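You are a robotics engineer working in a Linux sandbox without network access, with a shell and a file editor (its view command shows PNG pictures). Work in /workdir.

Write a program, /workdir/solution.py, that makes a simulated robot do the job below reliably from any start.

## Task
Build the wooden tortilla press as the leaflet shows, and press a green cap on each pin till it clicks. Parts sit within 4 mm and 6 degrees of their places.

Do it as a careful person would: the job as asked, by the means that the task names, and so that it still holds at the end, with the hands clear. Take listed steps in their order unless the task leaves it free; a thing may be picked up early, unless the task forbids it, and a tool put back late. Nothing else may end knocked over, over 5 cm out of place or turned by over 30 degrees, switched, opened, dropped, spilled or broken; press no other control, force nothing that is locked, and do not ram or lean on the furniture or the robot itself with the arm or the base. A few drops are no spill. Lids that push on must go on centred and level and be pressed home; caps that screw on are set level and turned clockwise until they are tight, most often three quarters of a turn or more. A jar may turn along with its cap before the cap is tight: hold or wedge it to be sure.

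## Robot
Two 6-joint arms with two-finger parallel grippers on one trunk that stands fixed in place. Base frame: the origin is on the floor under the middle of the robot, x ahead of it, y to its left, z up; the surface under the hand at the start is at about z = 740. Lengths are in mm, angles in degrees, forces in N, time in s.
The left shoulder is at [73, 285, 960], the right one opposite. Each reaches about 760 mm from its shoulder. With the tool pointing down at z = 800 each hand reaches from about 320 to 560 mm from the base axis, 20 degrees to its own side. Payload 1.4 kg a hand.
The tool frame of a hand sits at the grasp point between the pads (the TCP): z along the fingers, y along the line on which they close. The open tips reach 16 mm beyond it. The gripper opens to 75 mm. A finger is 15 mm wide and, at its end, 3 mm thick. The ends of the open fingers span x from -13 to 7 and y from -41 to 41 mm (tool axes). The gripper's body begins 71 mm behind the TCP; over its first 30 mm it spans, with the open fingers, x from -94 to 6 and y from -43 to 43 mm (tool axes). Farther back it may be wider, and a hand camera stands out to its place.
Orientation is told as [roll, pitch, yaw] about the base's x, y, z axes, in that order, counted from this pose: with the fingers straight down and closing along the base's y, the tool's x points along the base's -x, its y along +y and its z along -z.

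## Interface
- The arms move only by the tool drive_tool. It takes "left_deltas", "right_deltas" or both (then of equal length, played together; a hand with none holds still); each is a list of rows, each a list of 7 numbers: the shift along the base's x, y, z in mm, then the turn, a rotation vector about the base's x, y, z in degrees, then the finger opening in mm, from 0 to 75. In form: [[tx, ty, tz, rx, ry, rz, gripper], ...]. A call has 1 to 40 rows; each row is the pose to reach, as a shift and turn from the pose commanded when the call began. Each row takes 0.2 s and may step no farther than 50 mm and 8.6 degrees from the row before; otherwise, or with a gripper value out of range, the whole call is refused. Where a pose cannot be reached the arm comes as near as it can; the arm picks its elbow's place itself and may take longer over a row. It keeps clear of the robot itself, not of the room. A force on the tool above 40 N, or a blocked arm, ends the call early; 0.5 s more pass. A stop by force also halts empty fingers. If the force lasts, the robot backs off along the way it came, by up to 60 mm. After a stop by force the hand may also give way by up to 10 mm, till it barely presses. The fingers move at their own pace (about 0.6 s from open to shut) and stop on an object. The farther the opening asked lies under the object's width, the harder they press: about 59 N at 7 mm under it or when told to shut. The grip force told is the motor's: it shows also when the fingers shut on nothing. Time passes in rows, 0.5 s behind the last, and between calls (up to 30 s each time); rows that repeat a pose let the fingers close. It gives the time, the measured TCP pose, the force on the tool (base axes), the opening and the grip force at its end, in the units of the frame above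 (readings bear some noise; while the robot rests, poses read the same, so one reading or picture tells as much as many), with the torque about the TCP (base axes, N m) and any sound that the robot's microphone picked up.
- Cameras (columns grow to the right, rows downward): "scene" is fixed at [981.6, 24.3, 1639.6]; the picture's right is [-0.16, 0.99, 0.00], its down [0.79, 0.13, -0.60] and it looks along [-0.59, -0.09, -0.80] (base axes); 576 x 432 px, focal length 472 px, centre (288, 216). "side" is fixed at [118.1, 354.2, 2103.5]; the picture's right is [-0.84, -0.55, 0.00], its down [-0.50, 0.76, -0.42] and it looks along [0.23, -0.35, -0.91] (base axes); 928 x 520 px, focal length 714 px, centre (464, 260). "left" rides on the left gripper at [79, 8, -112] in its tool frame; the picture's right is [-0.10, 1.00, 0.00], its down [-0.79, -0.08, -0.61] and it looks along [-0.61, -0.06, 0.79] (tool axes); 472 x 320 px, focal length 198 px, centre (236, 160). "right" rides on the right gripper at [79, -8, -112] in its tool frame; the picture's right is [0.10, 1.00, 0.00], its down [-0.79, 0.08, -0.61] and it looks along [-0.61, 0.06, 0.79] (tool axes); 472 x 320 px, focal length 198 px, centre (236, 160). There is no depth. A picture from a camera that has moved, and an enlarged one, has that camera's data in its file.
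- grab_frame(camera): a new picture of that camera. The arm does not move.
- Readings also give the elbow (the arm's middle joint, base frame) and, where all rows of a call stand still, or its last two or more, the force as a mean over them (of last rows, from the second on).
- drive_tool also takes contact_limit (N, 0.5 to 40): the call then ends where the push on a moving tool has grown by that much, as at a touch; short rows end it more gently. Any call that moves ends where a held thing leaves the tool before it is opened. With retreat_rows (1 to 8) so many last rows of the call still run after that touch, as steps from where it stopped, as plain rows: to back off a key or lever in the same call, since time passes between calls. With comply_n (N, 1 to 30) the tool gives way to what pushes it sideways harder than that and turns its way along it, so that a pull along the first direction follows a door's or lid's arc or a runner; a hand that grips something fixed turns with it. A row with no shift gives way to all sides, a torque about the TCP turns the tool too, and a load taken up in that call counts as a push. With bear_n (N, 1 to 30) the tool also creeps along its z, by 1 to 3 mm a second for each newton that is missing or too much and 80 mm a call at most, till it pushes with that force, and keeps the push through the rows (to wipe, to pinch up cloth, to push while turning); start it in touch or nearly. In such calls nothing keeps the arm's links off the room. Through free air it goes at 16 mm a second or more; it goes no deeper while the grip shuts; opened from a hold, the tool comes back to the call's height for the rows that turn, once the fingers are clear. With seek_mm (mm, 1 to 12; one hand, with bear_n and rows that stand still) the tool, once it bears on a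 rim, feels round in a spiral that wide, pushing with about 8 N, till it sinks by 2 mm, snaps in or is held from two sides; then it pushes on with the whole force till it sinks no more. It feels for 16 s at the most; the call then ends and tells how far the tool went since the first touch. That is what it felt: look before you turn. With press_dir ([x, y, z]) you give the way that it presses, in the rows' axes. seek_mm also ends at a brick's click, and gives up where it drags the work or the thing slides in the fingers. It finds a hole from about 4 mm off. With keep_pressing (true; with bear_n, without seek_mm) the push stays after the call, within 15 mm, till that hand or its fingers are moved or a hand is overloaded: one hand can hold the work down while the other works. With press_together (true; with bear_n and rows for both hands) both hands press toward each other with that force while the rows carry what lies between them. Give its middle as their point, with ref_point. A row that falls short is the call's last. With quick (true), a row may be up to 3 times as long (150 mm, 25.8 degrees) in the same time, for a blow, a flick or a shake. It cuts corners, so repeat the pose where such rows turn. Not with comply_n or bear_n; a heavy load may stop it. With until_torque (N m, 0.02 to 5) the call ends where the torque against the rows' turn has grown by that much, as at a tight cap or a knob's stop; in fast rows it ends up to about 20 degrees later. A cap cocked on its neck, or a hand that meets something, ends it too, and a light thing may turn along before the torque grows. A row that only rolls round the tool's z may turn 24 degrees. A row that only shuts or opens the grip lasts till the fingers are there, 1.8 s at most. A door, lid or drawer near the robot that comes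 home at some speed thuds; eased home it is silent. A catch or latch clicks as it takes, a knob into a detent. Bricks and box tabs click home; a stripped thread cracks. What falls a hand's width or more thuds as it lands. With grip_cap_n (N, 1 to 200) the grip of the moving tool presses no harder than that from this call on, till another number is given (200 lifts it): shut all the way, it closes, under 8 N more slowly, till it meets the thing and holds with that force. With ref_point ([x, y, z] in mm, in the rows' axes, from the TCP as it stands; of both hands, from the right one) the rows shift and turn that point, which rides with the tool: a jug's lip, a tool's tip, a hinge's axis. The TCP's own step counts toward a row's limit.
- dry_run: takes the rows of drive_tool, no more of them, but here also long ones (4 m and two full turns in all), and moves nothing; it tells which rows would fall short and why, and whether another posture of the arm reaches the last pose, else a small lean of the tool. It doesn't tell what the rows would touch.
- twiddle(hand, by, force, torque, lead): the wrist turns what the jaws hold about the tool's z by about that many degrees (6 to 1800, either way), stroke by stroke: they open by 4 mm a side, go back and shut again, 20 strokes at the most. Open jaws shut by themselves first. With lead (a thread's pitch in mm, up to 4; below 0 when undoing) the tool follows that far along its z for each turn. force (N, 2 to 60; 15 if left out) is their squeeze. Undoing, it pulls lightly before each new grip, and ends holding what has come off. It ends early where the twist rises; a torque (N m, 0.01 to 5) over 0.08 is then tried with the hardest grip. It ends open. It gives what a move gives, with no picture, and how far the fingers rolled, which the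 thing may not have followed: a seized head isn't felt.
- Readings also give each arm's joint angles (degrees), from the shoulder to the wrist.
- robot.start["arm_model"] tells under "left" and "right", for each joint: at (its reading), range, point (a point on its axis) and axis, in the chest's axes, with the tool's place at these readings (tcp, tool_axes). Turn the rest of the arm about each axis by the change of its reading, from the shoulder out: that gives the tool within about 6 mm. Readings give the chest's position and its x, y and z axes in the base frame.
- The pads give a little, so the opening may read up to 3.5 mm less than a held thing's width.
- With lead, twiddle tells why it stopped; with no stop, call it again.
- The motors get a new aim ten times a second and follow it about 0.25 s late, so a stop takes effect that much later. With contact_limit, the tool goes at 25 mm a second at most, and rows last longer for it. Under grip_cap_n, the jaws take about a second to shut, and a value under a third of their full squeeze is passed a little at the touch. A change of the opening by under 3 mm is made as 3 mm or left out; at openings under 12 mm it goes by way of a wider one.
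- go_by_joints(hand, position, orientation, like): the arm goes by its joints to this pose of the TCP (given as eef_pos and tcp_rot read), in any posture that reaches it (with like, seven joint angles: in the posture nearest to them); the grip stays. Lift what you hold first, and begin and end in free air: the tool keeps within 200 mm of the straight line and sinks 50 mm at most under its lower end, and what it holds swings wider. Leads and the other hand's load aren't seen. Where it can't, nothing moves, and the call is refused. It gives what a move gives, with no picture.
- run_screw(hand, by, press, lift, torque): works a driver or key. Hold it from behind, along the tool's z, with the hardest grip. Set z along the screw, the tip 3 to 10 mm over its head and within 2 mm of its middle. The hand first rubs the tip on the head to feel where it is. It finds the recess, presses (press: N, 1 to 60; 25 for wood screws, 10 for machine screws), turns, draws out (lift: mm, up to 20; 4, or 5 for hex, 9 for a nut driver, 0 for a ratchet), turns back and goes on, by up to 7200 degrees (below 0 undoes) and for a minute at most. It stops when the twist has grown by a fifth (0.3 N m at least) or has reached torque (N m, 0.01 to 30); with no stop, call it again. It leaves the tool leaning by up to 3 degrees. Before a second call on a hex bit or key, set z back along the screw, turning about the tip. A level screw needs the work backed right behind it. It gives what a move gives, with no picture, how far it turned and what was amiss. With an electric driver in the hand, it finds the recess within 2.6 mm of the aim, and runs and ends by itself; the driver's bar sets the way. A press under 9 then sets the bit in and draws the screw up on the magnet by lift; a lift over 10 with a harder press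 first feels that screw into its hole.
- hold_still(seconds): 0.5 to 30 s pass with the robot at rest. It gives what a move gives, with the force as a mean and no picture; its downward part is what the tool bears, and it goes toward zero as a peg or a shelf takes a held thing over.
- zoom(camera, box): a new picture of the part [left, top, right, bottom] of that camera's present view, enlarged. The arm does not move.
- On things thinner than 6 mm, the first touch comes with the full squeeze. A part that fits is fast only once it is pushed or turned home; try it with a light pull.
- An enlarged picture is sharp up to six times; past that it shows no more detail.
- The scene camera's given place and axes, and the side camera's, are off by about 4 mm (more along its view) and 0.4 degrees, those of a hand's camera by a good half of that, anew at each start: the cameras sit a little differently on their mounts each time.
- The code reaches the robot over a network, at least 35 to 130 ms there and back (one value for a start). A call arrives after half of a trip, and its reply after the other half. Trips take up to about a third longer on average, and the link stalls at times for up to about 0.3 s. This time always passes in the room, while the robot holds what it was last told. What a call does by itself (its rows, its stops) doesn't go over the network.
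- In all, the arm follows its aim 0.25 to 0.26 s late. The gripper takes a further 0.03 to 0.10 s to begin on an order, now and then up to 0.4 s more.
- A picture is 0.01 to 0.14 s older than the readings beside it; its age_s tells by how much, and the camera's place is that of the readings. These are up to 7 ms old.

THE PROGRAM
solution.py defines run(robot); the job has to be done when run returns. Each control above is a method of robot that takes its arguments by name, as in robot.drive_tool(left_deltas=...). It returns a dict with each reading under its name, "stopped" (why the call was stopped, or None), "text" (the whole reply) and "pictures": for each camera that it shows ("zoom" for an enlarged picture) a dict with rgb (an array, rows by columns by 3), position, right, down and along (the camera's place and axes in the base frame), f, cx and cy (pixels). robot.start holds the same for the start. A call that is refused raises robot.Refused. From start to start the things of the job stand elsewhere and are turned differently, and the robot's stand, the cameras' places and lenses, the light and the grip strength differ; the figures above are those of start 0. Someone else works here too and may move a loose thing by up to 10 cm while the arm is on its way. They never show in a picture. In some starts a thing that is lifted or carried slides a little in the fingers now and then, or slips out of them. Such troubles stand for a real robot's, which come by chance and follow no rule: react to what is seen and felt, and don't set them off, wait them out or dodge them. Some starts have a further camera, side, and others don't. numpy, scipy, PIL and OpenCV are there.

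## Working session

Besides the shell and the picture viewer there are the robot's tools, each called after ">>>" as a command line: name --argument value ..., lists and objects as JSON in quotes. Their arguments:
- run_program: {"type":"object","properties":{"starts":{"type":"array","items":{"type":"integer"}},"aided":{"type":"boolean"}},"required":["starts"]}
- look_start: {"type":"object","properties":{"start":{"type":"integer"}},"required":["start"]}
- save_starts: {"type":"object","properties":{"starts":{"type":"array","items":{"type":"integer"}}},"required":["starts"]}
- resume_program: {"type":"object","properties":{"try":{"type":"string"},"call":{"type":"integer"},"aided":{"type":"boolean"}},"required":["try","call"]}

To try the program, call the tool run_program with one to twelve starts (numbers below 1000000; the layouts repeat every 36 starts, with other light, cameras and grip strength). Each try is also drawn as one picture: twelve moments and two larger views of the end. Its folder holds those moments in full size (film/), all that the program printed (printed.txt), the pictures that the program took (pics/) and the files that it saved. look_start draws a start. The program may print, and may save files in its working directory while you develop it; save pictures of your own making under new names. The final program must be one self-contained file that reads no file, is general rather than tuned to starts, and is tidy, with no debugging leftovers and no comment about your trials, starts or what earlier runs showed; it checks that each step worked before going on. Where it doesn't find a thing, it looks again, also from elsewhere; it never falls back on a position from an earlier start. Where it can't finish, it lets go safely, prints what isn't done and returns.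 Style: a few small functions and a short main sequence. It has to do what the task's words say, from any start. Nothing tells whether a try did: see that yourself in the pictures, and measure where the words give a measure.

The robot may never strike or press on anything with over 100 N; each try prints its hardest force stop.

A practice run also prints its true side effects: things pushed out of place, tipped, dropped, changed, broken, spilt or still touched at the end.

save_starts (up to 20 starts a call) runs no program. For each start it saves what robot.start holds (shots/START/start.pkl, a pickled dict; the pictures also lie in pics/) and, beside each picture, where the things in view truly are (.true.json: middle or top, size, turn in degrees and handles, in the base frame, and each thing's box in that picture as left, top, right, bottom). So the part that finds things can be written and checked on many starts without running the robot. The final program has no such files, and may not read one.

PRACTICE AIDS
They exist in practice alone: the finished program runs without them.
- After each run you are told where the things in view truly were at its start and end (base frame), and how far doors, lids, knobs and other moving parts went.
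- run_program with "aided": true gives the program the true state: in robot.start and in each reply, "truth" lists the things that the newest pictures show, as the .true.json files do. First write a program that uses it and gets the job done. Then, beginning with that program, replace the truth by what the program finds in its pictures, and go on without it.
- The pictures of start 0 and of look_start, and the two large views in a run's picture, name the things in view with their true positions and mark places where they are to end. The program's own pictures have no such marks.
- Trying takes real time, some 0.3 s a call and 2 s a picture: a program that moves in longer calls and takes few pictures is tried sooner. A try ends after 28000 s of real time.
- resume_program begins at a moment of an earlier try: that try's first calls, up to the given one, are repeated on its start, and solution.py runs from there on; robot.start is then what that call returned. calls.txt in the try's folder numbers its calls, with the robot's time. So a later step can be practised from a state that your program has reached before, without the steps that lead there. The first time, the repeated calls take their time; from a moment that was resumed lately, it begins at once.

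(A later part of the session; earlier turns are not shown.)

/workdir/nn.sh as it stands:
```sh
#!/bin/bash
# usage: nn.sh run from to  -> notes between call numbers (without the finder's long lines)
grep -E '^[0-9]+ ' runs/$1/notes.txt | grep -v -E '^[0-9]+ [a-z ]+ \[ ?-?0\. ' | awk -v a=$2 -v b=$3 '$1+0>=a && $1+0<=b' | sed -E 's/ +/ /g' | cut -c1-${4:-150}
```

>>> run_program --starts '[79,145,147,149,150,152,153,155,157,159]' --aided true

```text
start 79: the program ran to its end; ended at 1370 s after 988 calls; force stops 0; side effects: none; picture: runs/048_start79/film.png
truly, at the start (base frame, mm): short post middle [659.0, -221.0, 747.0], turned 3.0 degrees; short post middle [323.0, -267.0, 789.0], turned -121.0 degrees; tall post middle [629.0, -285.0, 802.0], turned -88.0 degrees; tall post middle [468.0, -283.0, 802.0], turned 46.0 degrees; press lid middle [529.0, 288.0, 775.0], turned -179.0 degrees; press lever middle [378.0, 210.0, 764.0], turned -92.0 degrees; hinge pin middle [485.0, -155.0, 762.0], turned -90.0 degrees; hinge pin middle [485.0, -225.0, 762.0], turned -90.0 degrees; pin cap middle [386.0, -155.0, 762.0], turned -90.0 degrees; pin cap middle [386.0, -225.0, 762.0], turned -90.0 degrees; folded teal t-shirt middle [463.0, -518.0, 771.0], turned -89.0 degrees; folded white t-shirt middle [461.0, -515.0, 750.0], turned -91.0 degrees; tortilla press work board middle [477.0, 55.0, 753.0], turned -90.0 degrees; press bed middle [542.0, 55.0, 766.0], turned -90.0 degrees
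truly, at the end (base frame, mm): short post middle [521.0, 167.0, 793.0], turned 90.0 degrees; short post middle [564.0, 167.0, 793.0], turned -90.0 degrees; tall post middle [565.0, -58.0, 806.0], turned -90.0 degrees; tall post middle [521.0, -58.0, 806.0], turned 90.0 degrees; press lid middle [542.0, 80.0, 803.0], turned -90.0 degrees; press lever middle [544.0, 64.0, 838.0], turned -90.0 degrees; hinge pin middle [542.0, 168.0, 812.0], turned -90.0 degrees; hinge pin middle [542.0, -58.0, 838.0], turned -90.0 degrees; pin cap middle [584.0, 168.0, 812.0], turned -90.0 degrees; pin cap middle [584.0, -58.0, 838.0], turned -90.0 degrees; folded teal t-shirt middle [463.0, -518.0, 771.0], turned -89.0 degrees; folded white t-shirt middle [461.0, -515.0, 750.0], turned -91.0 degrees
side camera masked
tall post: stopped in row 9 (right hand): the held thing left the tool; the commanded pose is now the measured one
tall post: stopped in row 9 (right hand): the held thing left the tool; the commanded pose is now the measured one
short post: stopped in row 6 (left hand): the held thing left the tool; the commanded pose is now the measured one

start 145: the program ran to its end; ended at 893 s after 718 calls; force stops 0; side effects: none; picture: runs/048_start145/film.png
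truly, at the start (base frame, mm): short post middle [354.0, -271.0, 789.0], turned -167.0 degrees; short post middle [486.0, -121.0, 789.0], turned -13.0 degrees; tall post middle [437.0, -303.0, 802.0], turned -121.0 degrees; tall post middle [498.0, -361.0, 790.0], turned 146.0 degrees; press lid middle [532.0, 345.0, 775.0], turned -103.0 degrees; press lever middle [337.0, 126.0, 764.0], turned -90.0 degrees; hinge pin middle [435.0, -155.0, 762.0], turned -90.0 degrees; hinge pin middle [435.0, -225.0, 762.0], turned -90.0 degrees; pin cap middle [336.0, -155.0, 762.0], turned -90.0 degrees; pin cap middle [336.0, -225.0, 762.0], turned -90.0 degrees; tortilla press work board middle [427.0, 55.0, 753.0], turned -90.0 degrees; press bed middle [492.0, 55.0, 766.0], turned -90.0 degrees; folded teal t-shirt middle [413.0, -518.0, 771.0], turned -89.0 degrees; folded white t-shirt middle [411.0, -515.0, 750.0], turned -91.0 degrees
truly, at the end (base frame, mm): short post middle [471.0, 167.0, 793.0], turned -90.0 degrees; short post middle [514.0, 167.0, 793.0], turned -90.0 degrees; tall post middle [515.0, -57.0, 806.0], turned -90.0 degrees; tall post middle [471.0, -58.0, 806.0], turned 90.0 degrees; press lid middle [491.0, 79.0, 803.0], turned -90.0 degrees; press lever middle [493.0, 64.0, 838.0], turned -90.0 degrees; hinge pin middle [491.0, 167.0, 812.0], turned -89.0 degrees; hinge pin middle [492.0, -58.0, 838.0], turned -90.0 degrees; pin cap middle [533.0, 168.0, 812.0], turned -89.0 degrees; pin cap middle [533.0, -58.0, 838.0], turned -90.0 degrees; folded teal t-shirt middle [413.0, -518.0, 771.0], turned -89.0 degrees; folded white t-shirt middle [411.0, -515.0, 750.0], turned -91.0 degrees
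side camera masked
short post: the fingers missed the short post

start 147: the program ran to its end; ended at 782 s after 539 calls; force stops 0; side effects: none; picture: runs/048_start147/film.png
truly, at the start (base frame, mm): short post middle [447.0, -486.0, 789.0], turned 13.0 degrees; short post middle [399.0, -206.0, 789.0], turned -114.0 degrees; tall post middle [385.0, -450.0, 802.0], turned -100.0 degrees; tall post middle [576.0, -546.0, 767.0], turned -42.0 degrees; press lid middle [570.0, 186.0, 775.0], turned 36.0 degrees; press lever middle [342.0, 18.0, 764.0], turned -97.0 degrees; hinge pin middle [485.0, -305.0, 762.0], turned -90.0 degrees; hinge pin middle [485.0, -375.0, 762.0], turned -90.0 degrees; pin cap middle [386.0, -305.0, 762.0], turned -90.0 degrees; pin cap middle [386.0, -375.0, 762.0], turned -90.0 degrees; tortilla press work board middle [477.0, -95.0, 753.0], turned -90.0 degrees; press bed middle [542.0, -95.0, 766.0], turned -90.0 degrees; folded teal t-shirt middle [462.0, -668.0, 771.0], turned -89.0 degrees; folded white t-shirt middle [461.0, -665.0, 750.0], turned -91.0 degrees
truly, at the end (base frame, mm): short post middle [565.0, 17.0, 793.0], turned 90.0 degrees; short post middle [521.0, 17.0, 793.0], turned -90.0 degrees; tall post middle [564.0, -207.0, 806.0], turned -90.0 degrees; tall post middle [521.0, -207.0, 806.0], turned 90.0 degrees; press lid middle [543.0, -71.0, 803.0], turned -90.0 degrees; press lever middle [543.0, -84.0, 838.0], turned -90.0 degrees; hinge pin middle [542.0, 18.0, 812.0], turned -90.0 degrees; hinge pin middle [541.0, -207.0, 838.0], turned -92.0 degrees; pin cap middle [583.0, -209.0, 838.0], turned -92.0 degrees; pin cap middle [584.0, 17.0, 812.0], turned -90.0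 degrees; folded teal t-shirt middle [462.0, -668.0, 771.0], turned -89.0 degrees; folded white t-shirt middle [461.0, -665.0, 750.0], turned -91.0 degrees
side camera masked
lever: stopped in row 9 (right hand): the held thing left the tool; the commanded pose is now the measured one

start 149: the program ran to its end; ended at 1163 s after 939 calls; force stops 0; side effects: none; picture: runs/048_start149/film.png
truly, at the start (base frame, mm): short post middle [507.0, -373.0, 789.0], turned 159.0 degrees; short post middle [444.0, -377.0, 789.0], turned -133.0 degrees; tall post middle [710.0, -242.0, 747.0], turned -63.0 degrees; tall post middle [343.0, -320.0, 802.0], turned -5.0 degrees; press lid middle [597.0, 281.0, 775.0], turned 90.0 degrees; press lever middle [348.0, -4.0, 764.0], turned -95.0 degrees; hinge pin middle [485.0, -205.0, 762.0], turned -90.0 degrees; hinge pin middle [485.0, -275.0, 762.0], turned -90.0 degrees; pin cap middle [386.0, -205.0, 762.0], turned -90.0 degrees; pin cap middle [386.0, -275.0, 762.0], turned -90.0 degrees; folded teal t-shirt middle [463.0, -568.0, 771.0], turned -89.0 degrees; tortilla press work board middle [477.0, 5.0, 753.0], turned -90.0 degrees; folded white t-shirt middle [461.0, -565.0, 750.0], turned -91.0 degrees; press bed middle [542.0, 5.0, 766.0], turned -90.0 degrees
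truly, at the end (base frame, mm): short post middle [520.0, 117.0, 794.0], turned -90.0 degrees; short post middle [564.0, 117.0, 793.0], turned -90.0 degrees; tall post middle [520.0, -107.0, 806.0], turned -90.0 degrees; tall post middle [564.0, -107.0, 806.0], turned -90.0 degrees; press lid middle [541.0, 30.0, 803.0], turned -90.0 degrees; press lever middle [541.0, 18.0, 838.0], turned -90.0 degrees; hinge pin middle [540.0, -106.0, 838.0], turned -91.0 degrees; hinge pin middle [537.0, 118.0, 812.0], turned -90.0 degrees; pin cap middle [404.0, 88.0, 762.0], turned 127.0 degrees; pin cap middle [582.0, -107.0, 838.0], turned -91.0 degrees; folded teal t-shirt middle [463.0, -568.0, 771.0], turned -89.0 degrees; folded white t-shirt middle [461.0, -565.0, 750.0], turned -91.0 degrees
lid: the lid is not where it should be
cap: out of the left arm's reach
cap: a move fell short
cap: a move fell short
cap: a move fell short
cap: a move fell short
cap: a move fell short
cap: a move fell short
cap: a move fell short
cap: a move fell short
cap: a move fell short
GAVE UP the cap could not be fitted

start 150: the program ran to its end; ended at 825 s after 599 calls; force stops 0; side effects: none; picture: runs/048_start150/film.png
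truly, at the start (base frame, mm): short post middle [365.0, -460.0, 777.0], turned 177.0 degrees; short post middle [461.0, -460.0, 777.0], turned -148.0 degrees; tall post middle [225.0, -320.0, 802.0], turned -143.0 degrees; tall post middle [329.0, -363.0, 802.0], turned 18.0 degrees; press lid middle [476.0, 237.0, 775.0], turned 14.0 degrees; press lever middle [297.0, -55.0, 764.0], turned 103.0 degrees; hinge pin middle [385.0, -255.0, 762.0], turned -90.0 degrees; hinge pin middle [385.0, -325.0, 762.0], turned -90.0 degrees; pin cap middle [286.0, -255.0, 762.0], turned -90.0 degrees; pin cap middle [286.0, -325.0, 762.0], turned -90.0 degrees; tortilla press work board middle [377.0, -45.0, 753.0], turned -90.0 degrees; press bed middle [442.0, -45.0, 766.0], turned -90.0 degrees; folded teal t-shirt middle [363.0, -618.0, 771.0], turned -89.0 degrees; folded white t-shirt middle [361.0, -615.0, 750.0], turned -91.0 degrees; yellow t-shirt middle [610.0, -601.0, 768.0], its own corners (two of the hem, then the upper outer ends) [[547.0, -583.0, 742.0], [575.0, -670.0, 742.0], [606.0, -697.0, 741.0], [566.0, -519.0, 741.0]], the middle of its top edge [709.0, -622.0, 742.0], 20% lying open; leaflet middle [722.0, -146.0, 873.0], turned -75.0 degrees
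truly, at the end (base frame, mm): short post middle [421.0, 67.0, 793.0], turned -90.0 degrees; short post middle [464.0, 67.0, 793.0], turned -90.0 degrees; tall post middle [421.0, -157.0, 806.0], turned -90.0 degrees; tall post middle [464.0, -157.0, 806.0], turned 90.0 degrees; press lid middle [443.0, -21.0, 803.0], turned -90.0 degrees; press lever middle [444.0, -34.0, 838.0], turned -90.0 degrees; hinge pin middle [441.0, -158.0, 838.0], turned -90.0 degrees; hinge pin middle [442.0, 68.0, 812.0], turned -90.0 degrees; pin cap middle [483.0, -158.0, 838.0], turned -90.0 degrees; pin cap middle [483.0, 67.0, 812.0], turned -90.0 degrees; folded teal t-shirt middle [363.0, -618.0, 771.0], turned -89.0 degrees; folded white t-shirt middle [361.0, -615.0, 750.0], turned -91.0 degrees
lever: stopped in row 6 (right hand): the held thing left the tool; the commanded pose is now the measured one

start 152: the program ran to its end; ended at 814 s after 645 calls; force stops 0; side effects: none; picture: runs/048_start152/film.png
truly, at the start (base frame, mm): short post middle [475.0, -434.0, 789.0], turned 21.0 degrees; short post middle [396.0, -213.0, 789.0], turned 28.0 degrees; tall post middle [562.0, -462.0, 790.0], turned 3.0 degrees; tall post middle [418.0, -441.0, 802.0], turned -21.0 degrees; press lid middle [538.0, 251.0, 775.0], turned -109.0 degrees; press lever middle [317.0, 171.0, 764.0], turned -78.0 degrees; hinge pin middle [435.0, -255.0, 762.0], turned -90.0 degrees; hinge pin middle [435.0, -325.0, 762.0], turned -90.0 degrees; pin cap middle [337.0, -255.0, 762.0], turned -90.0 degrees; pin cap middle [337.0, -325.0, 762.0], turned -90.0 degrees; tortilla press work board middle [427.0, -45.0, 753.0], turned -90.0 degrees; press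 bed middle [492.0, -45.0, 766.0], turned -90.0 degrees; folded teal t-shirt middle [413.0, -618.0, 771.0], turned -89.0 degrees; folded white t-shirt middle [411.0, -615.0, 750.0], turned -91.0 degrees
truly, at the end (base frame, mm): short post middle [471.0, 67.0, 794.0], turned 90.0 degrees; short post middle [515.0, 67.0, 794.0], turned 90.0 degrees; tall post middle [471.0, -157.0, 806.0], turned 90.0 degrees; tall post middle [515.0, -157.0, 806.0], turned 90.0 degrees; press lid middle [494.0, -21.0, 803.0], turned -90.0 degrees; press lever middle [494.0, -34.0, 838.0], turned -90.0 degrees; hinge pin middle [491.0, -157.0, 838.0], turned -91.0 degrees; hinge pin middle [492.0, 68.0, 812.0], turned -89.0 degrees; pin cap middle [533.0, 68.0, 813.0], turned -90.0 degrees; pin cap middle [533.0, -158.0, 838.0], turned -91.0 degrees; folded teal t-shirt middle [413.0, -618.0, 771.0], turned -89.0 degrees; folded white t-shirt middle [411.0, -615.0, 750.0], turned -91.0 degrees
side camera masked

start 153: the program ran to its end; ended at 864 s after 710 calls; force stops 0; side effects: none; picture: runs/048_start153/film.png
truly, at the start (base frame, mm): short post middle [298.0, 119.0, 789.0], turned 20.0 degrees; short post middle [560.0, 160.0, 777.0], turned 51.0 degrees; tall post middle [460.0, -214.0, 790.0], turned -31.0 degrees; tall post middle [520.0, -270.0, 749.0], turned -14.0 degrees; press lid middle [465.0, 493.0, 775.0], turned 10.0 degrees; press lever middle [275.0, 372.0, 764.0], turned 82.0 degrees; hinge pin middle [385.0, -5.0, 762.0], turned -90.0 degrees; hinge pin middle [385.0, -75.0, 762.0], turned -90.0 degrees; pin cap middle [286.0, -5.0, 762.0], turned -90.0 degrees; pin cap middle [286.0, -75.0, 762.0], turned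 -90.0 degrees; folded teal t-shirt middle [363.0, -368.0, 771.0], turned -89.0 degrees; folded white t-shirt middle [361.0, -365.0, 750.0], turned -91.0 degrees; tortilla press work board middle [377.0, 205.0, 753.0], turned -90.0 degrees; press bed middle [442.0, 205.0, 766.0], turned -90.0 degrees; yellow t-shirt middle [610.0, -351.0, 767.0], its own corners (two of the hem, then the upper outer ends) [[547.0, -333.0, 742.0], [575.0, -420.0, 742.0], [606.0, -447.0, 741.0], [566.0, -269.0, 741.0]], the middle of its top edge [710.0, -372.0, 742.0], 20% lying open
truly, at the end (base frame, mm): short post middle [465.0, 317.0, 794.0], turned 90.0 degrees; short post middle [421.0, 317.0, 793.0], turned 90.0 degrees; tall post middle [465.0, 93.0, 806.0], turned -90.0 degrees; tall post middle [421.0, 93.0, 806.0], turned 90.0 degrees; press lid middle [442.0, 229.0, 803.0], turned -90.0 degrees; press lever middle [444.0, 216.0, 838.0], turned -90.0 degrees; hinge pin middle [441.0, 317.0, 812.0], turned -89.0 degrees; hinge pin middle [441.0, 93.0, 838.0], turned -90.0 degrees; pin cap middle [483.0, 318.0, 812.0], turned -89.0 degrees; pin cap middle [483.0, 93.0, 838.0], turned -90.0 degrees; folded teal t-shirt middle [363.0, -368.0, 771.0], turned -89.0 degrees; folded white t-shirt middle [361.0, -365.0, 750.0], turned -91.0 degrees; tortilla press work board middle [377.0, 205.0, 753.0], turned -90.0 degrees; press bed middle [442.0, 205.0, 766.0], turned -90.0 degrees; yellow t-shirt middle [610.0, -351.0, 767.0], its own corners (two of the hem, then the upper outer ends) [[547.0, -333.0, 742.0], [575.0, -420.0, 742.0], [606.0, -447.0, 741.0], [566.0, -269.0, 741.0]], the middle of its top edge [710.0, -372.0, 742.0], 20% lying open

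start 155: the program ran to its end; ended at 307 s after 178 calls; force stops 0; side effects: none; picture: runs/048_start155/film.png
truly, at the start (base frame, mm): short post middle [339.0, -207.0, 789.0], turned -14.0 degrees; short post middle [695.0, -513.0, 747.0], turned -141.0 degrees; tall post middle [347.0, -300.0, 802.0], turned -132.0 degrees; tall post middle [655.0, -299.0, 790.0], turned -130.0 degrees; press lid middle [570.0, 212.0, 775.0], turned 10.0 degrees; press lever middle [391.0, 92.0, 764.0], turned 93.0 degrees; hinge pin middle [485.0, -305.0, 762.0], turned -90.0 degrees; hinge pin middle [485.0, -375.0, 762.0], turned -90.0 degrees; pin cap middle [386.0, -305.0, 762.0], turned -90.0 degrees; pin cap middle [386.0, -375.0, 762.0], turned -90.0 degrees; tortilla press work board middle [477.0, -95.0, 753.0], turned -90.0 degrees; press bed middle [542.0, -95.0, 766.0], turned -90.0 degrees; folded teal t-shirt middle [463.0, -668.0, 771.0], turned -89.0 degrees; folded white t-shirt middle [461.0, -665.0, 750.0], turned -91.0 degrees
truly, at the end (base frame, mm): short post middle [564.0, 17.0, 793.0], turned 90.0 degrees; short post middle [707.0, -510.0, 747.0], turned -115.0 degrees; tall post middle [564.0, -207.0, 806.0], turned -90.0 degrees; tall post middle [520.0, -207.0, 806.0], turned -90.0 degrees; press lid middle [570.0, 212.0, 775.0], turned 10.0 degrees; press lever middle [391.0, 92.0, 764.0], turned 93.0 degrees; hinge pin middle [485.0, -305.0, 762.0], turned -90.0 degrees; hinge pin middle [485.0, -375.0, 762.0], turned -90.0 degrees; pin cap middle [386.0, -305.0, 762.0], turned -90.0 degrees; pin cap middle [386.0, -375.0, 762.0], turned -90.0 degrees; folded teal t-shirt middle [463.0, -668.0, 771.0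], turned -89.0 degrees; folded white t-shirt middle [461.0, -665.0, 750.0], turned -91.0 degrees
side camera masked
short post: the fingers missed the short post
short post: no way to take the short post
short post: no way to take the short post
short post: no way to take the short post
short post: no way to take the short post
short post: no way to take the short post
short post: no way to take the short post
short post: no way to take the short post
short post: no way to take the short post
short post: no way to take the short post
GAVE UP the short post could not be fitted

start 157: the program ran to its end; ended at 1411 s after 1359 calls; force stops 1, the hardest at 40 N; side effects: tp cap1 is still touched; picture: runs/048_start157/film.png
truly, at the start (base frame, mm): short post middle [333.0, -228.0, 789.0], turned -10.0 degrees; short post middle [291.0, 108.0, 789.0], turned -151.0 degrees; tall post middle [379.0, 146.0, 802.0], turned 86.0 degrees; tall post middle [281.0, -170.0, 802.0], turned -97.0 degrees; press lid middle [529.0, 434.0, 775.0], turned 159.0 degrees; press lever middle [279.0, 283.0, 764.0], turned -91.0 degrees; hinge pin middle [435.0, -55.0, 762.0], turned -90.0 degrees; hinge pin middle [435.0, -125.0, 762.0], turned -90.0 degrees; pin cap middle [336.0, -55.0, 762.0], turned -90.0 degrees; pin cap middle [336.0, -125.0, 762.0], turned -90.0 degrees; tortilla press work board middle [427.0, 155.0, 753.0], turned -90.0 degrees; folded teal t-shirt middle [413.0, -418.0, 771.0], turned -89.0 degrees; press bed middle [492.0, 155.0, 766.0], turned -90.0 degrees; folded white t-shirt middle [411.0, -415.0, 750.0], turned -91.0 degrees; yellow t-shirt middle [660.0, -401.0, 768.0], its own corners (two of the hem, then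 the upper outer ends) [[597.0, -383.0, 742.0], [625.0, -470.0, 742.0], [656.0, -497.0, 741.0], [616.0, -319.0, 741.0]], the middle of its top edge [760.0, -422.0, 742.0], 20% lying open
truly, at the end (base frame, mm): short post middle [471.0, 266.0, 793.0], turned 90.0 degrees; short post middle [515.0, 266.0, 793.0], turned -90.0 degrees; tall post middle [517.0, 43.0, 806.0], turned 90.0 degrees; tall post middle [472.0, 42.0, 806.0], turned -90.0 degrees; press lid middle [494.0, 176.0, 803.0], turned -90.0 degrees; press lever middle [495.0, 166.0, 838.0], turned -89.0 degrees; hinge pin middle [493.0, 42.0, 838.0], turned -88.0 degrees; hinge pin middle [492.0, 265.0, 812.0], turned -90.0 degrees; pin cap middle [338.0, -55.0, 762.0], turned -90.0 degrees; pin cap middle [291.0, -404.0, 1021.0], turned -113.0 degrees; tortilla press work board middle [428.0, 155.0, 753.0], turned -90.0 degrees; press bed middle [494.0, 154.0, 766.0], turned -90.0 degrees; folded teal t-shirt middle [413.0, -418.0, 771.0], turned -89.0 degrees; folded white t-shirt middle [411.0, -415.0, 750.0], turned -91.0 degrees; leaflet middle [739.0, 66.0, 873.0], turned -92.0 degrees
side camera masked
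lever: the lever does not go in
lever: the lever does not go in
pin: the pin does not go in
cap: stopped in row 2 (right hand): the force on the tool passed its limit at 40 N (the readings are from after the stop); the commanded pose is now the measured one
cap: no way to take the cap
cap: no way to back the pin
cap: the cap is not where it should be
cap: no way to take the cap
cap: no way to take the cap
cap: a move fell short
cap: a move fell short
cap: a move fell short
cap: a move fell short
GAVE UP the cap could not be fitted

start 159: the program ran to its end; ended at 968 s after 832 calls; force stops 0; side effects: none; picture: runs/048_start159/film.png
truly, at the start (base frame, mm): short post middle [587.0, -440.0, 789.0], turned -95.0 degrees; short post middle [409.0, -422.0, 789.0], turned 29.0 degrees; tall post middle [655.0, -343.0, 747.0], turned -87.0 degrees; tall post middle [292.0, -200.0, 802.0], turned -121.0 degrees; press lid middle [494.0, 267.0, 775.0], turned -132.0 degrees; press lever middle [302.0, 120.0, 764.0], turned -79.0 degrees; hinge pin middle [435.0, -255.0, 762.0], turned -90.0 degrees; hinge pin middle [435.0, -325.0, 762.0], turned -90.0 degrees; pin cap middle [337.0, -255.0, 762.0], turned -90.0 degrees; pin cap middle [337.0, -325.0, 762.0], turned -90.0 degrees; tortilla press work board middle [427.0, -45.0, 753.0], turned -90.0 degrees; press bed middle [492.0, -45.0, 766.0], turned -90.0 degrees; folded teal t-shirt middle [413.0, -618.0, 771.0], turned -89.0 degrees; folded white t-shirt middle [411.0, -615.0, 750.0], turned -91.0 degrees
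truly, at the end (base frame, mm): short post middle [471.0, 67.0, 793.0], turned -90.0 degrees; short post middle [515.0, 67.0, 793.0], turned 90.0 degrees; tall post middle [471.0, -158.0, 806.0], turned -90.0 degrees; tall post middle [515.0, -158.0, 806.0], turned -90.0 degrees; press lid middle [493.0, -21.0, 803.0], turned -90.0 degrees; press lever middle [494.0, -36.0, 838.0], turned -90.0 degrees; hinge pin middle [492.0, -158.0, 838.0], turned -90.0 degrees; hinge pin middle [492.0, 68.0, 812.0], turned -90.0 degrees; pin cap middle [534.0, 68.0, 812.0], turned -90.0 degrees; pin cap middle [534.0, -158.0, 838.0], turned -90.0 degrees; folded teal t-shirt middle [413.0, -618.0, 771.0], turned -89.0 degrees; folded white t-shirt middle [411.0, -615.0, 750.0], turned -91.0 degrees
cap: the cap does not go in
cap: the cap does not go in
```

```bash
cd /workdir; grep -n CHECKPOINT runs/048_start149/notes.txt | tail -3; ./nn.sh 048_start149 800 945 330 | grep -v -E "step|lined" | head -50
```

```text
324:716 CHECKPOINT lever 827.9
351:760 CHECKPOINT pin 878.5
385:819 CHECKPOINT cap 973.9
800 push 4.0 [ 0.3 -0.1 1.8 0.4 -0.3 0.5] False
801 push 6.0 [-0.3 0.2 2. 0.6 -0.4 0.3] False
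802 push 8.0 [-1.3 0. 2.7 0.8 -0.5 0.4] False
803 push 10.0 [-1.8 0.3 2.6 0.8 -0.4 0.1] False
804 push 12.0 [-2.7 0.4 2.9 0.8 -0.4 0.1] False
805 push 14.0 [-2.8 0.3 2.5 0.7 -0.3 -0.1] False
806 push 16.0 [-3.1 0.4 2.4 0.7 -0.3 -0.1] False
807 push 18.0 [-3.3 0.3 2.3 0.8 -0.1 -0.4] False
808 TEXT ['heard: snap']
808 push 20.0 [-4.3 -0.1 2. 0.8 -0.2 -0.1] True
809 push 6 [-2. -0. 0.6 0.7 0.3 -0.6] True
818 confirm cap 0.86 156 [ 0.6 0.1 -0.6 -0.3 -1. 2.9] [0.1 0.1 0.1 0.6 0.8 0.7]
818 miss cap [ 0.4 -0.2 -0.3 0. 2.2 -0.9]
819 CHECKPOINT cap 973.9
819 JOB cap (40.2, 112, 61.3) 0
819 plan cap 11.46 0 [(0, 1, 4), (282, 1, 4), (282, 0, 4), (21, 0, 4)] 29
824 confirm cap 0.88 270 [-0.2 0. 0.1 -0.8 1. -0.6] [0.1 0.2 0.2 0.6 0.4 0.3]
825 arrive [-0.4 0.9 -0.1 0.1 -0.2 -0.2]
826 width 19.8
830 confirm cap 0.89 181 [2.3 0.2 1.2 0.5 0.2 0.1] [0.3 0.1 0.3 0.6 0.5 0.4]
830 plan cap 10.08 0 [(0, 1, 224), (282, 1, 224), (282, 0, 224), (21, 0, 224)] 4
833 confirm cap 0.9 175 [-0.3 0. 0.2 0. 0.2 0.3] [0.3 0.1 0.3 0.6 0.5 0.4]
841 confirm cap 0.87 270 [ 1.5 -0.9 -1.7 0.7 0.9 -0.1] [0.1 0.2 0.2 0.7 0.4 0.4]
841 plan cap 7.17 0 [(0, 0, 4), (21, 0, 4)] 14
845 confirm cap 0.89 210 [-1.1 -0.6 0.7 0.3 0.7 0.1] [0.4 0.2 0.5 0.7 0.5 0.4]
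848 arrive [-0.9 -0.8 -0.1 0.2 -0.1 -0.3]
849 width 19.4
852 confirm cap 0.89 164 [-0.1 0.5 -0.1 -0.2 0.2 0.3] [0.4 0.1 0.3 0.6 0.5 0.5]
852 plan cap 6.47 0 [(0, 0, 224), (21, 0, 224)] 2
853 brace right [ 0.9 0.1 -0.5] [0. 1. 0.3] [ 52.7 50.6 89.2 -15.9 128.2 44.2]
858 confirm pin 0.87 230 [-1. 0. -0.5 11.4 0.4 0.8] [0.1 0.1 0.2 0.7 0.2 0.1]
863 width 20.5 [ 1.2 -0.3 -0.8 0.2 0.4 -0.6]
868 confirm cap 0.61 296 [-1.8 0.4 3.1 0.1 -5.3 1.9] [0.2 0.1 0.2 0.6 0.5 0.4]
868 again cap 0.69 307 [-7.2 -3.3 3.2 2.4 -1.3 -0.5] [0.6 0.6 0.5 0.6 0.6 0.5 0.6 0.6 0.5 0.6 0.5 0.4 0.5 0.5 0.6 0.4 0.6 0.6 0.6 0.6 0.6 0.5 0.5 0.5 0.6 0.4 0.5 0.5 0.6 0.6 0.6 0.6 0.7 0.6 0.6 0.5 0.5 0.6 0.5 0.6 0.6 0.6 0.4 0.6 0.5 0.6 0.6 0.6 0.6 0.4 0.6 0.6 0.5 0.5 0.4 0.6 0.5 0.4 0.6 0.6]
873 confirm cap 0.63 272 [ 1. 0.3 -1.3 0.2 0.3 -0. ] [0.2 0.1 0.2 0.4 0.5 0.3]
873 again cap 0.68 282 [ 1.4 0.2 4.6 0.3 -2.8 0.5] [0.6 0.6 0.7 0.6 0.6 0.6 0.6 0.6 0.6 0.6 0.6 0.6 0.6 0.6 0.6 0.6 0.6 0.6 0.7 0.7 0.5 0.6 0.6 0.6 0.6 0.4 0.6 0.6 0.6 0.5 0.6 0.6 0.6 0.6 0.6 0.6 0.6 0.5 0.5 0.6 0.6 0.6 0.6 0.6 0.6 0.6 0.6 0.6 0.6 0.6 0.6 0.6 0.6 0.6 0.6 0.6 0.6 0.5 0.6 0.6]
881 SETBACK out of the left arm's reach
881 JOB cap (40.2, 112, 61.3) 1
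888 confirm cap 0.53 234 [-3.6 -1. 2.3 0.7 7.3 1.9] [0.2 0.1 0.2 0.7 0.5 0.4]
888 again cap 0.7 199 [-5.3 0.5 -7.1 -1.5 2.3 -0.7] [0.5 0.6 0.7 0.6 0.5 0.6 0.4 0.5 0.5 0.6 0.5 0.3 0.4 0.6 0.3 0.6 0.5 0.5 0.5 0.5 0.5 0.6 0.5 0.6 0.6 0.4 0.5 0.6 0.6 0.4 0.4 0.6 0.6 0.4 0.4 0.5 0.3 0.5 0.4 0.6 0.5 0.6 0.5 0.5 0.5 0.2 0.5 0. 0.6 0.5 0.3 0.6 0.5 0.4 0.5 0.6 0.5 0.6 0. 0.5]
888 plan cap 34.32 0 [(0, 0, 224), (49, 0, 224), (49, 0, 12), (21, 0, 12)] 31
889 STOPPED None ['time: 1089.1', 'left hand out of reach, approached as far as the arm can: row 15 (row 15: the arm would meet the other arm; short by 4.0 mm and 1.0 degrees)', "left joints allow a turn about the tool's z of: [0.0, -70.0]"]
890 SETBACK a move fell short
890 JOB cap (40.2, 112, 61.3) 2
894 confirm cap 0.64 9 [-0.4 0.9 -0.2 -0.1 0.3 -0.3] [3.2 0.2 3. 1.6 6.8 1.3]
894 plan cap 34.57 0 [(0, 0, 224), (84, 0, 224), (84, 0, 12), (21, 0, 12)] 31
895 STOPPED None ['time: 1102.4', 'left hand out of reach, approached as far as the arm can: row 2 (row 2: the arm would meet the other arm; short by 3.0 mm and 1.0 degrees)', "left joints allow a turn about the tool's z of: [0.0, -60.0]"]
896 SETBACK a move fell short
896 JOB cap (40.2, 112, 61.3) 3
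898 STOPPED None ['time: 1106.0', "right hand out of reach, approached as far as the arm can: row 6 (row 6: the arm would meet the robot's body; short by 5.0 mm and 0.0 degrees)", "right joints allow a turn about the tool's z of: [60.0, -180.0]"]
```

```bash
cd /workdir && cat lib/m_cap.py lib/k_jobs.py
```

```text
# ---------------------------------------------------------------- pushing hard

DEEP_GRIPS = grips(Y, X, 20, [-44 * X], range(-50, 51, 10), 12) + grips(Y, -Z, 20, [-41 * X], range(-40, 41, 10), 5)
HEAD_GRIPS = all_round(DEEP_GRIPS, X, 10), all_round(grips(Y, -Z, 20, [-41 * X], range(-50, 51, 5), 3), X, 5)
RACK_GRIPS = grips(X, -Z, 44, np.outer((-110, -70, -15, 0, 15), Y), range(-60, 61, 10), 10)
NEARER = np.array([-50, -66, 0])  # where the board goes when the right arm cannot reach the far pin


def firm_holds(rig, arm, part, ways, force):
    """Those ways to grip a part for which the arm has room and reach; first come the best for a push with the force."""
    holds, width = np.array([way[0] for way in ways]), ways[0][1]
    tools = part.T @ holds
    costs = push_costs(arm, tools, part.T[:3, 3], force) + strain(arm.solve(tools)) + strain(arm.solve(tools @ BACK))
    for k in np.argsort(costs)[:np.isfinite(costs).sum()]:
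        if crowding(rig, arm, part, tools[k], width, STILL) < 0.7 + 0.3 * rig.setbacks:
            yield holds[k]


def pin_holds(rig, arm, pin):
    for ways in HEAD_GRIPS:
        yield from firm_holds(rig, arm, pin, ways, HARDEST_PUSH * rig.stage.T[:3, 0])


def take_hold(rig, arm, tool, width):
    """Eases the open fingers round a thing that must not be disturbed, and shuts them."""
    glide(rig, arm, tool @ pose(-18 * Z))
    settle(rig, arm, tool @ pose(-18 * Z), HERE, (1.5, 1.5, 2, 2, 2, 2))
    glide(rig, arm, tool, pace=3)
    settle(rig, arm, tool, HERE, (1.5, 1, 1.5, 2, 2, 2))
    set_grip(rig, arm, 0)
    note('  width', arm.width, gap(tool, arm.tool))
    if abs(arm.width - width) > 4:
        raise Setback('the fingers missed their hold')


def pulse(force):
    return np.interp((1, 2, 3, 4, 4, 4, 4, 3, 2, 1, 0), (0, 4), (min(force, 8), force))


def push(rig, forces, *hands):
    """Has the hands, each given by its arm, posture, way to push and tip, push with one force after the other."""
    aims = {arm: q + arm.give(q, np.outer(forces, way), tip) for arm, q, way, tip in hands}
    rig.drive({arm: np.clip(path, LOWER + 3, UPPER - 3) for arm, path in aims.items()})


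def follow_board(rig, most):
    """Measures where the board has got to, by that shift at most; what stands on it has come along."""
    stage, before, trials = rig.stage, rig.stage.T, []
    riders = [part for part in rig.placed() if not rig.holder(part) and floor_under(part.T[None, :3, 3], [stage])[0] > 0]
    views = [rig.snap(camera, before[:3, 3], 600) for camera in rig.fixed]
    for shift in np.linspace(most, STILL, 1 + int(norm(most) / 8)):
        stage.local, stage.cov = moved(before, shift), spread((7, 7, 0.01), (0.01, 0.01, 1.5))
        trials.append((agreement(fit(views, [stage], [stage], [stage] + rig.placed()), stage)[0], stage.local))
    stage.local = best_of(trials)[1]
    note('  board', gap(rig.table.T, stage.T), most, best_of(trials)[0])
    for part in riders:
        part.local = stage.T @ inv(before) @ part.T


def take_rack(rig, way):
    """Grips the board's rack with the fingers trailing, so that a pull that way keeps them on it; returns arm and hold."""
    rack, offers = Body('rack', None, rig.stage.T @ pose((45, -210, 13.8))), []
    for arm in rig.arms:
        for hold in firm_holds(rig, arm, rack, RACK_GRIPS, HARDEST_PUSH * way):
            postures = arm.solve(moved(tool := rack.T @ hold, np.outer((0, 40, 80, 100), way)))
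            if np.isfinite(strain(postures)).all() and clearance(arm.solids(postures, 44), [rig.laundry]).min() > 25:
                offers.append((hold[1, 3] / 600 - tool[:3, 2] @ way, arm, tool))
    if not offers:
        raise Setback('no way to take the board')
    _, arm, tool = best_of(offers)
    note('rack', arm.name, inv(rack.T) @ tool[:, 3], tool[:3, 2])
    park(rig, rig.other(arm))
    arm.grip = opening(44)
    travel(rig, arm, arm.solve(tool @ BACK))
    observe(rig, [rig.snap(arm.camera), rig.snap(arm.camera, tool[:3, 3], 250)])
    take_hold(rig, arm, tool, 35)
    return arm, inv(rig.stage.T) @ tool


def slide_board(rig, shift):
    """Draws the work board along in short tugs, till it lies that far from where it was at first."""
    def to_go():
        return carry(rig.table.T, [shift])[0] - rig.stage.T[:3, 3]

    if norm(to_go()) < 28:
        return
    way, force, step = unit(to_go()), 15, 0
    arm, hold = take_rack(rig, way)
    while (left := to_go() @ way) > max(6, step / 2) and force < HARDEST_PUSH + 6:
        before = arm.tool
        try:
            push(rig, pulse(force), (arm, arm.solve(moved(rig.stage.T @ hold, 8 * way - 2 * Z)), way, HERE))
        finally:
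            follow_board(rig, (arm.tool - before)[:3, 3] * (1, 1, 0))
        note('  slide', force, left, gap(rig.stage.T @ hold, arm.tool))
        step = left - to_go() @ way
        force += 1.5 * (step < 4)
    release(rig, arm)
    follow_board(rig, STILL)


def make_room(rig, job):
    """Notes where the hand can be that backs a cap's pin, after sliding the board nearer if such places are few."""
    arm, pin = rig.arms[job.place[1] > 0], job.hosts[0].part
    if arm is rig.right and len(list(pin_holds(rig, arm, pin))) < 12:
        slide_board(rig, NEARER)
    if not (holds := list(pin_holds(rig, arm, pin))):
        raise Setback('no way to back the pin')
    job.helpers = arm.solids(arm.solve(pin.T @ holds), opening(20))


def brace(rig, job, pin, arms):
    """Takes the job's pin by its head from the front, and slides it home; returns the arm, and the pin's pose in it."""
    for arm, hold in ((arm, hold) for arm in arms for hold in pin_holds(rig, arm, pin)):
        postures = arm.solve(pin.T @ hold @ np.array([HERE, BACK]))
        if clearance(arm.solids(postures, opening(20)), rig.other(arm).solids()).min() > 25:
            break
    else:
        raise Setback('no way to back the pin')
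    arm.grip = opening(20)
    note('brace', arm.name, (pin.T @ hold)[:3, 2], (pin.T @ hold)[:3, 1], postures[0])
    travel(rig, arm, postures[1])
    confirm(rig, arm, pin, spread(1.5, 1.5))
    take_hold(rig, arm, pin.T @ hold, 20)
    tip = inv(arm.tool) @ pin.T
    glide(rig, arm, moved(pin.T, rig.stage.T[:3, 0] * (3 + job.left(rig, pin.T))), tip, pace=2)
    pin.local = arm.tool @ tip
    return arm, tip


def press(fitting, other, backing):
    """Gives cap and pin ever harder pushes against each other till the cap clicks, and eases off again."""
    rig, arm, backer = fitting.rig, fitting.arm, (other, other.solve(other.tool), -1.05 * fitting.way, backing)

    def squeeze(forces):
        push(rig, forces, (arm, arm.solve(fitting.goal(fitting.left()) @ inv(fitting.tip())), fitting.way, fitting.tip()), backer)
        note('    push', max(forces), gap(fitting.goal(0), arm.tool @ fitting.tip()), rig.clicked())

    for force in range(4, HARDEST_PUSH + 5, 2):
        squeeze(pulse(force))
        if rig.clicked():
            break
    squeeze((6, 4, 2, 0))
    if not rig.clicked():
        raise Setback('the cap does not click')


# ---------------------------------------------------------------- the steps of the leaflet

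@dataclasses.dataclass
class Job:
    """One part's place in the press, in the bed's frame."""
    name: str
    place: tuple
    turns: np.ndarray  # the turns that leave the part as it was
    way: np.ndarray  # along which it goes in
    depth: float  # how far it goes from first touch to its place
    lead: tuple  # its point that goes in first
    leeway: tuple  # how far it may be off its place, in mm and degrees
    hosts: tuple = ()  # the jobs whose parts take this one
    helpers: tuple = ()  # the other arm's solids, at each of the postures in which it can help
    part: Part = None

    def seat(self, rig):
        shifts = [carry(host.part.T - rig.stage.T @ pose(host.place), host.part.shape.hole)[0] for host in self.hosts]
        return moved(rig.stage.T @ pose(self.place), sum(shifts, STILL) / max(1, len(shifts)))

    def supports(self, rig):
        """The parts that take this one, taken to be nearer their seats till measured anew; a pin may roll and slide out."""
        for host in self.hosts:
            seat, slack = host.seat(rig), np.abs(host.way) * X
            miss = gap(seat, host.part.T)
            host.part.local = nudge(seat, miss * (1 + np.r_[slack * (miss[0] < 0), slack]) / 2)
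            host.part.cov = spread(0.55 + 0.6 * slack, 0.7 + 2 * slack)
        return [host.part for host in self.hosts]

    def seats(self, rig):
        """Poses at which the hand may let go; a pin may be left short of its place, to be pushed home by its head."""
        if not self.way[0]:
            return self.seat(rig) @ self.turns
        shorts = np.outer((3, 17) if self.name == 'pin' else [3], -self.way)
        return (self.seat(rig) @ pose(shorts[:, None], np.outer(np.arange(0, 360, 15), X))).reshape(-1, 4, 4)

    def left(self, rig, poses):
        """How far a part at the pose(s) still has to go in."""
        return (self.seat(rig) - poses)[..., :3, 3] @ rig.stage.T[:3, :3] @ self.way

    def way_out(self, rig, poses):
        return np.multiply.outer(self.left(rig, poses) - self.depth - 12, rig.stage.T[:3, :3] @ self.way)

    def lift(self, rig, part):
        """The shift that frees a part once it is gripped."""
        return self.way_out(rig, part.T) if self.engages(rig, part) else LIFT

    def nearest_turn(self, rig, part):
        return self.turns[norm(gap(self.seat(rig), part.T @ self.turns)[:, 3:], axis=1).argmin()]

    def miss(self, rig, part):
        """Shift and turn from the place to the part."""
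        return gap(self.seat(rig), part.T @ self.nearest_turn(rig, part)) * (1, 1, 1, 1 - abs(self.way[0]), 1, 1)

    def candidates(self, rig):
        loose = [part for part in rig.placed() if part.name == self.name and not part.fitted]
        return [part for part in loose if rig.holder(part) or self.engages(rig, part)] or loose

    def check(self, rig):
        """Whether the step is done: a part sits free in the place, or a cap has clicked onto its pin."""
        for part in self.candidates(rig) if self.part is None else ():
            sits = (np.abs(self.miss(rig, part)) <= self.leeway).all()
            if self.engages(rig, part): note('  miss', self.name, self.miss(rig, part))
            if not rig.holder(part) and (rig.clicked() and self.engages(rig, part) if self.name == 'cap' else sits):
                self.part, part.fitted, part.local = part, True, part.T @ self.nearest_turn(rig, part)
        return self.part is not None

    def engages(self, rig, part):
        miss = self.miss(rig, part)
        return norm(np.cross(miss[:3], self.way)) < 10 and abs(miss[:3] @ self.way) < self.depth and norm(miss[3:]) < 15


def leaflet_steps():
    half, eighth = spin(Z, np.array([0, 180])), spin(X, np.arange(0, 360, 45))
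    posts = [Job(name, (x, y, 4.2 + height / 2), half, -Z, 23.8, (0, 0, -height / 2), (2.5, 2.5, 1.5, 4, 4, 4))
             for x in (21.8, -21.8) for name, y, height in (('tall post', -112, 99.8), ('short post', 112, 74.6))]
    tall, short = posts[::2], posts[1::2]
    lid = Job('lid', (0, 0, 28), half[:1], -Z, 29.3, (0, 112, 33.6), (2.5, 2.2, 2.2, 2, 2, 2), short)
    lever = Job('lever', (0, 11.5, 86), spin(Y, np.array([0, 180])), -Z, 30, (0, -123.5, 0), (2.5, 2.2, 2.2, 2, 4, 2), tall)
    pins = [Job('pin', (-0.8, y, z), eighth, X, 72, (44, 0, 0), (3, 3, 3, 5, 5, 5), hosts)
            for y, z, hosts in ((112, 61.3, short), (-112, 86.3, tall))]
    caps = [Job('cap', (40.2, *pin.place[1:]), eighth, -X, 12.3, (-9.3, 0, 0), pin.leeway, [pin]) for pin in pins[::-1]]
    return [*posts, lid, pins[0], lever, pins[1], *caps]
```

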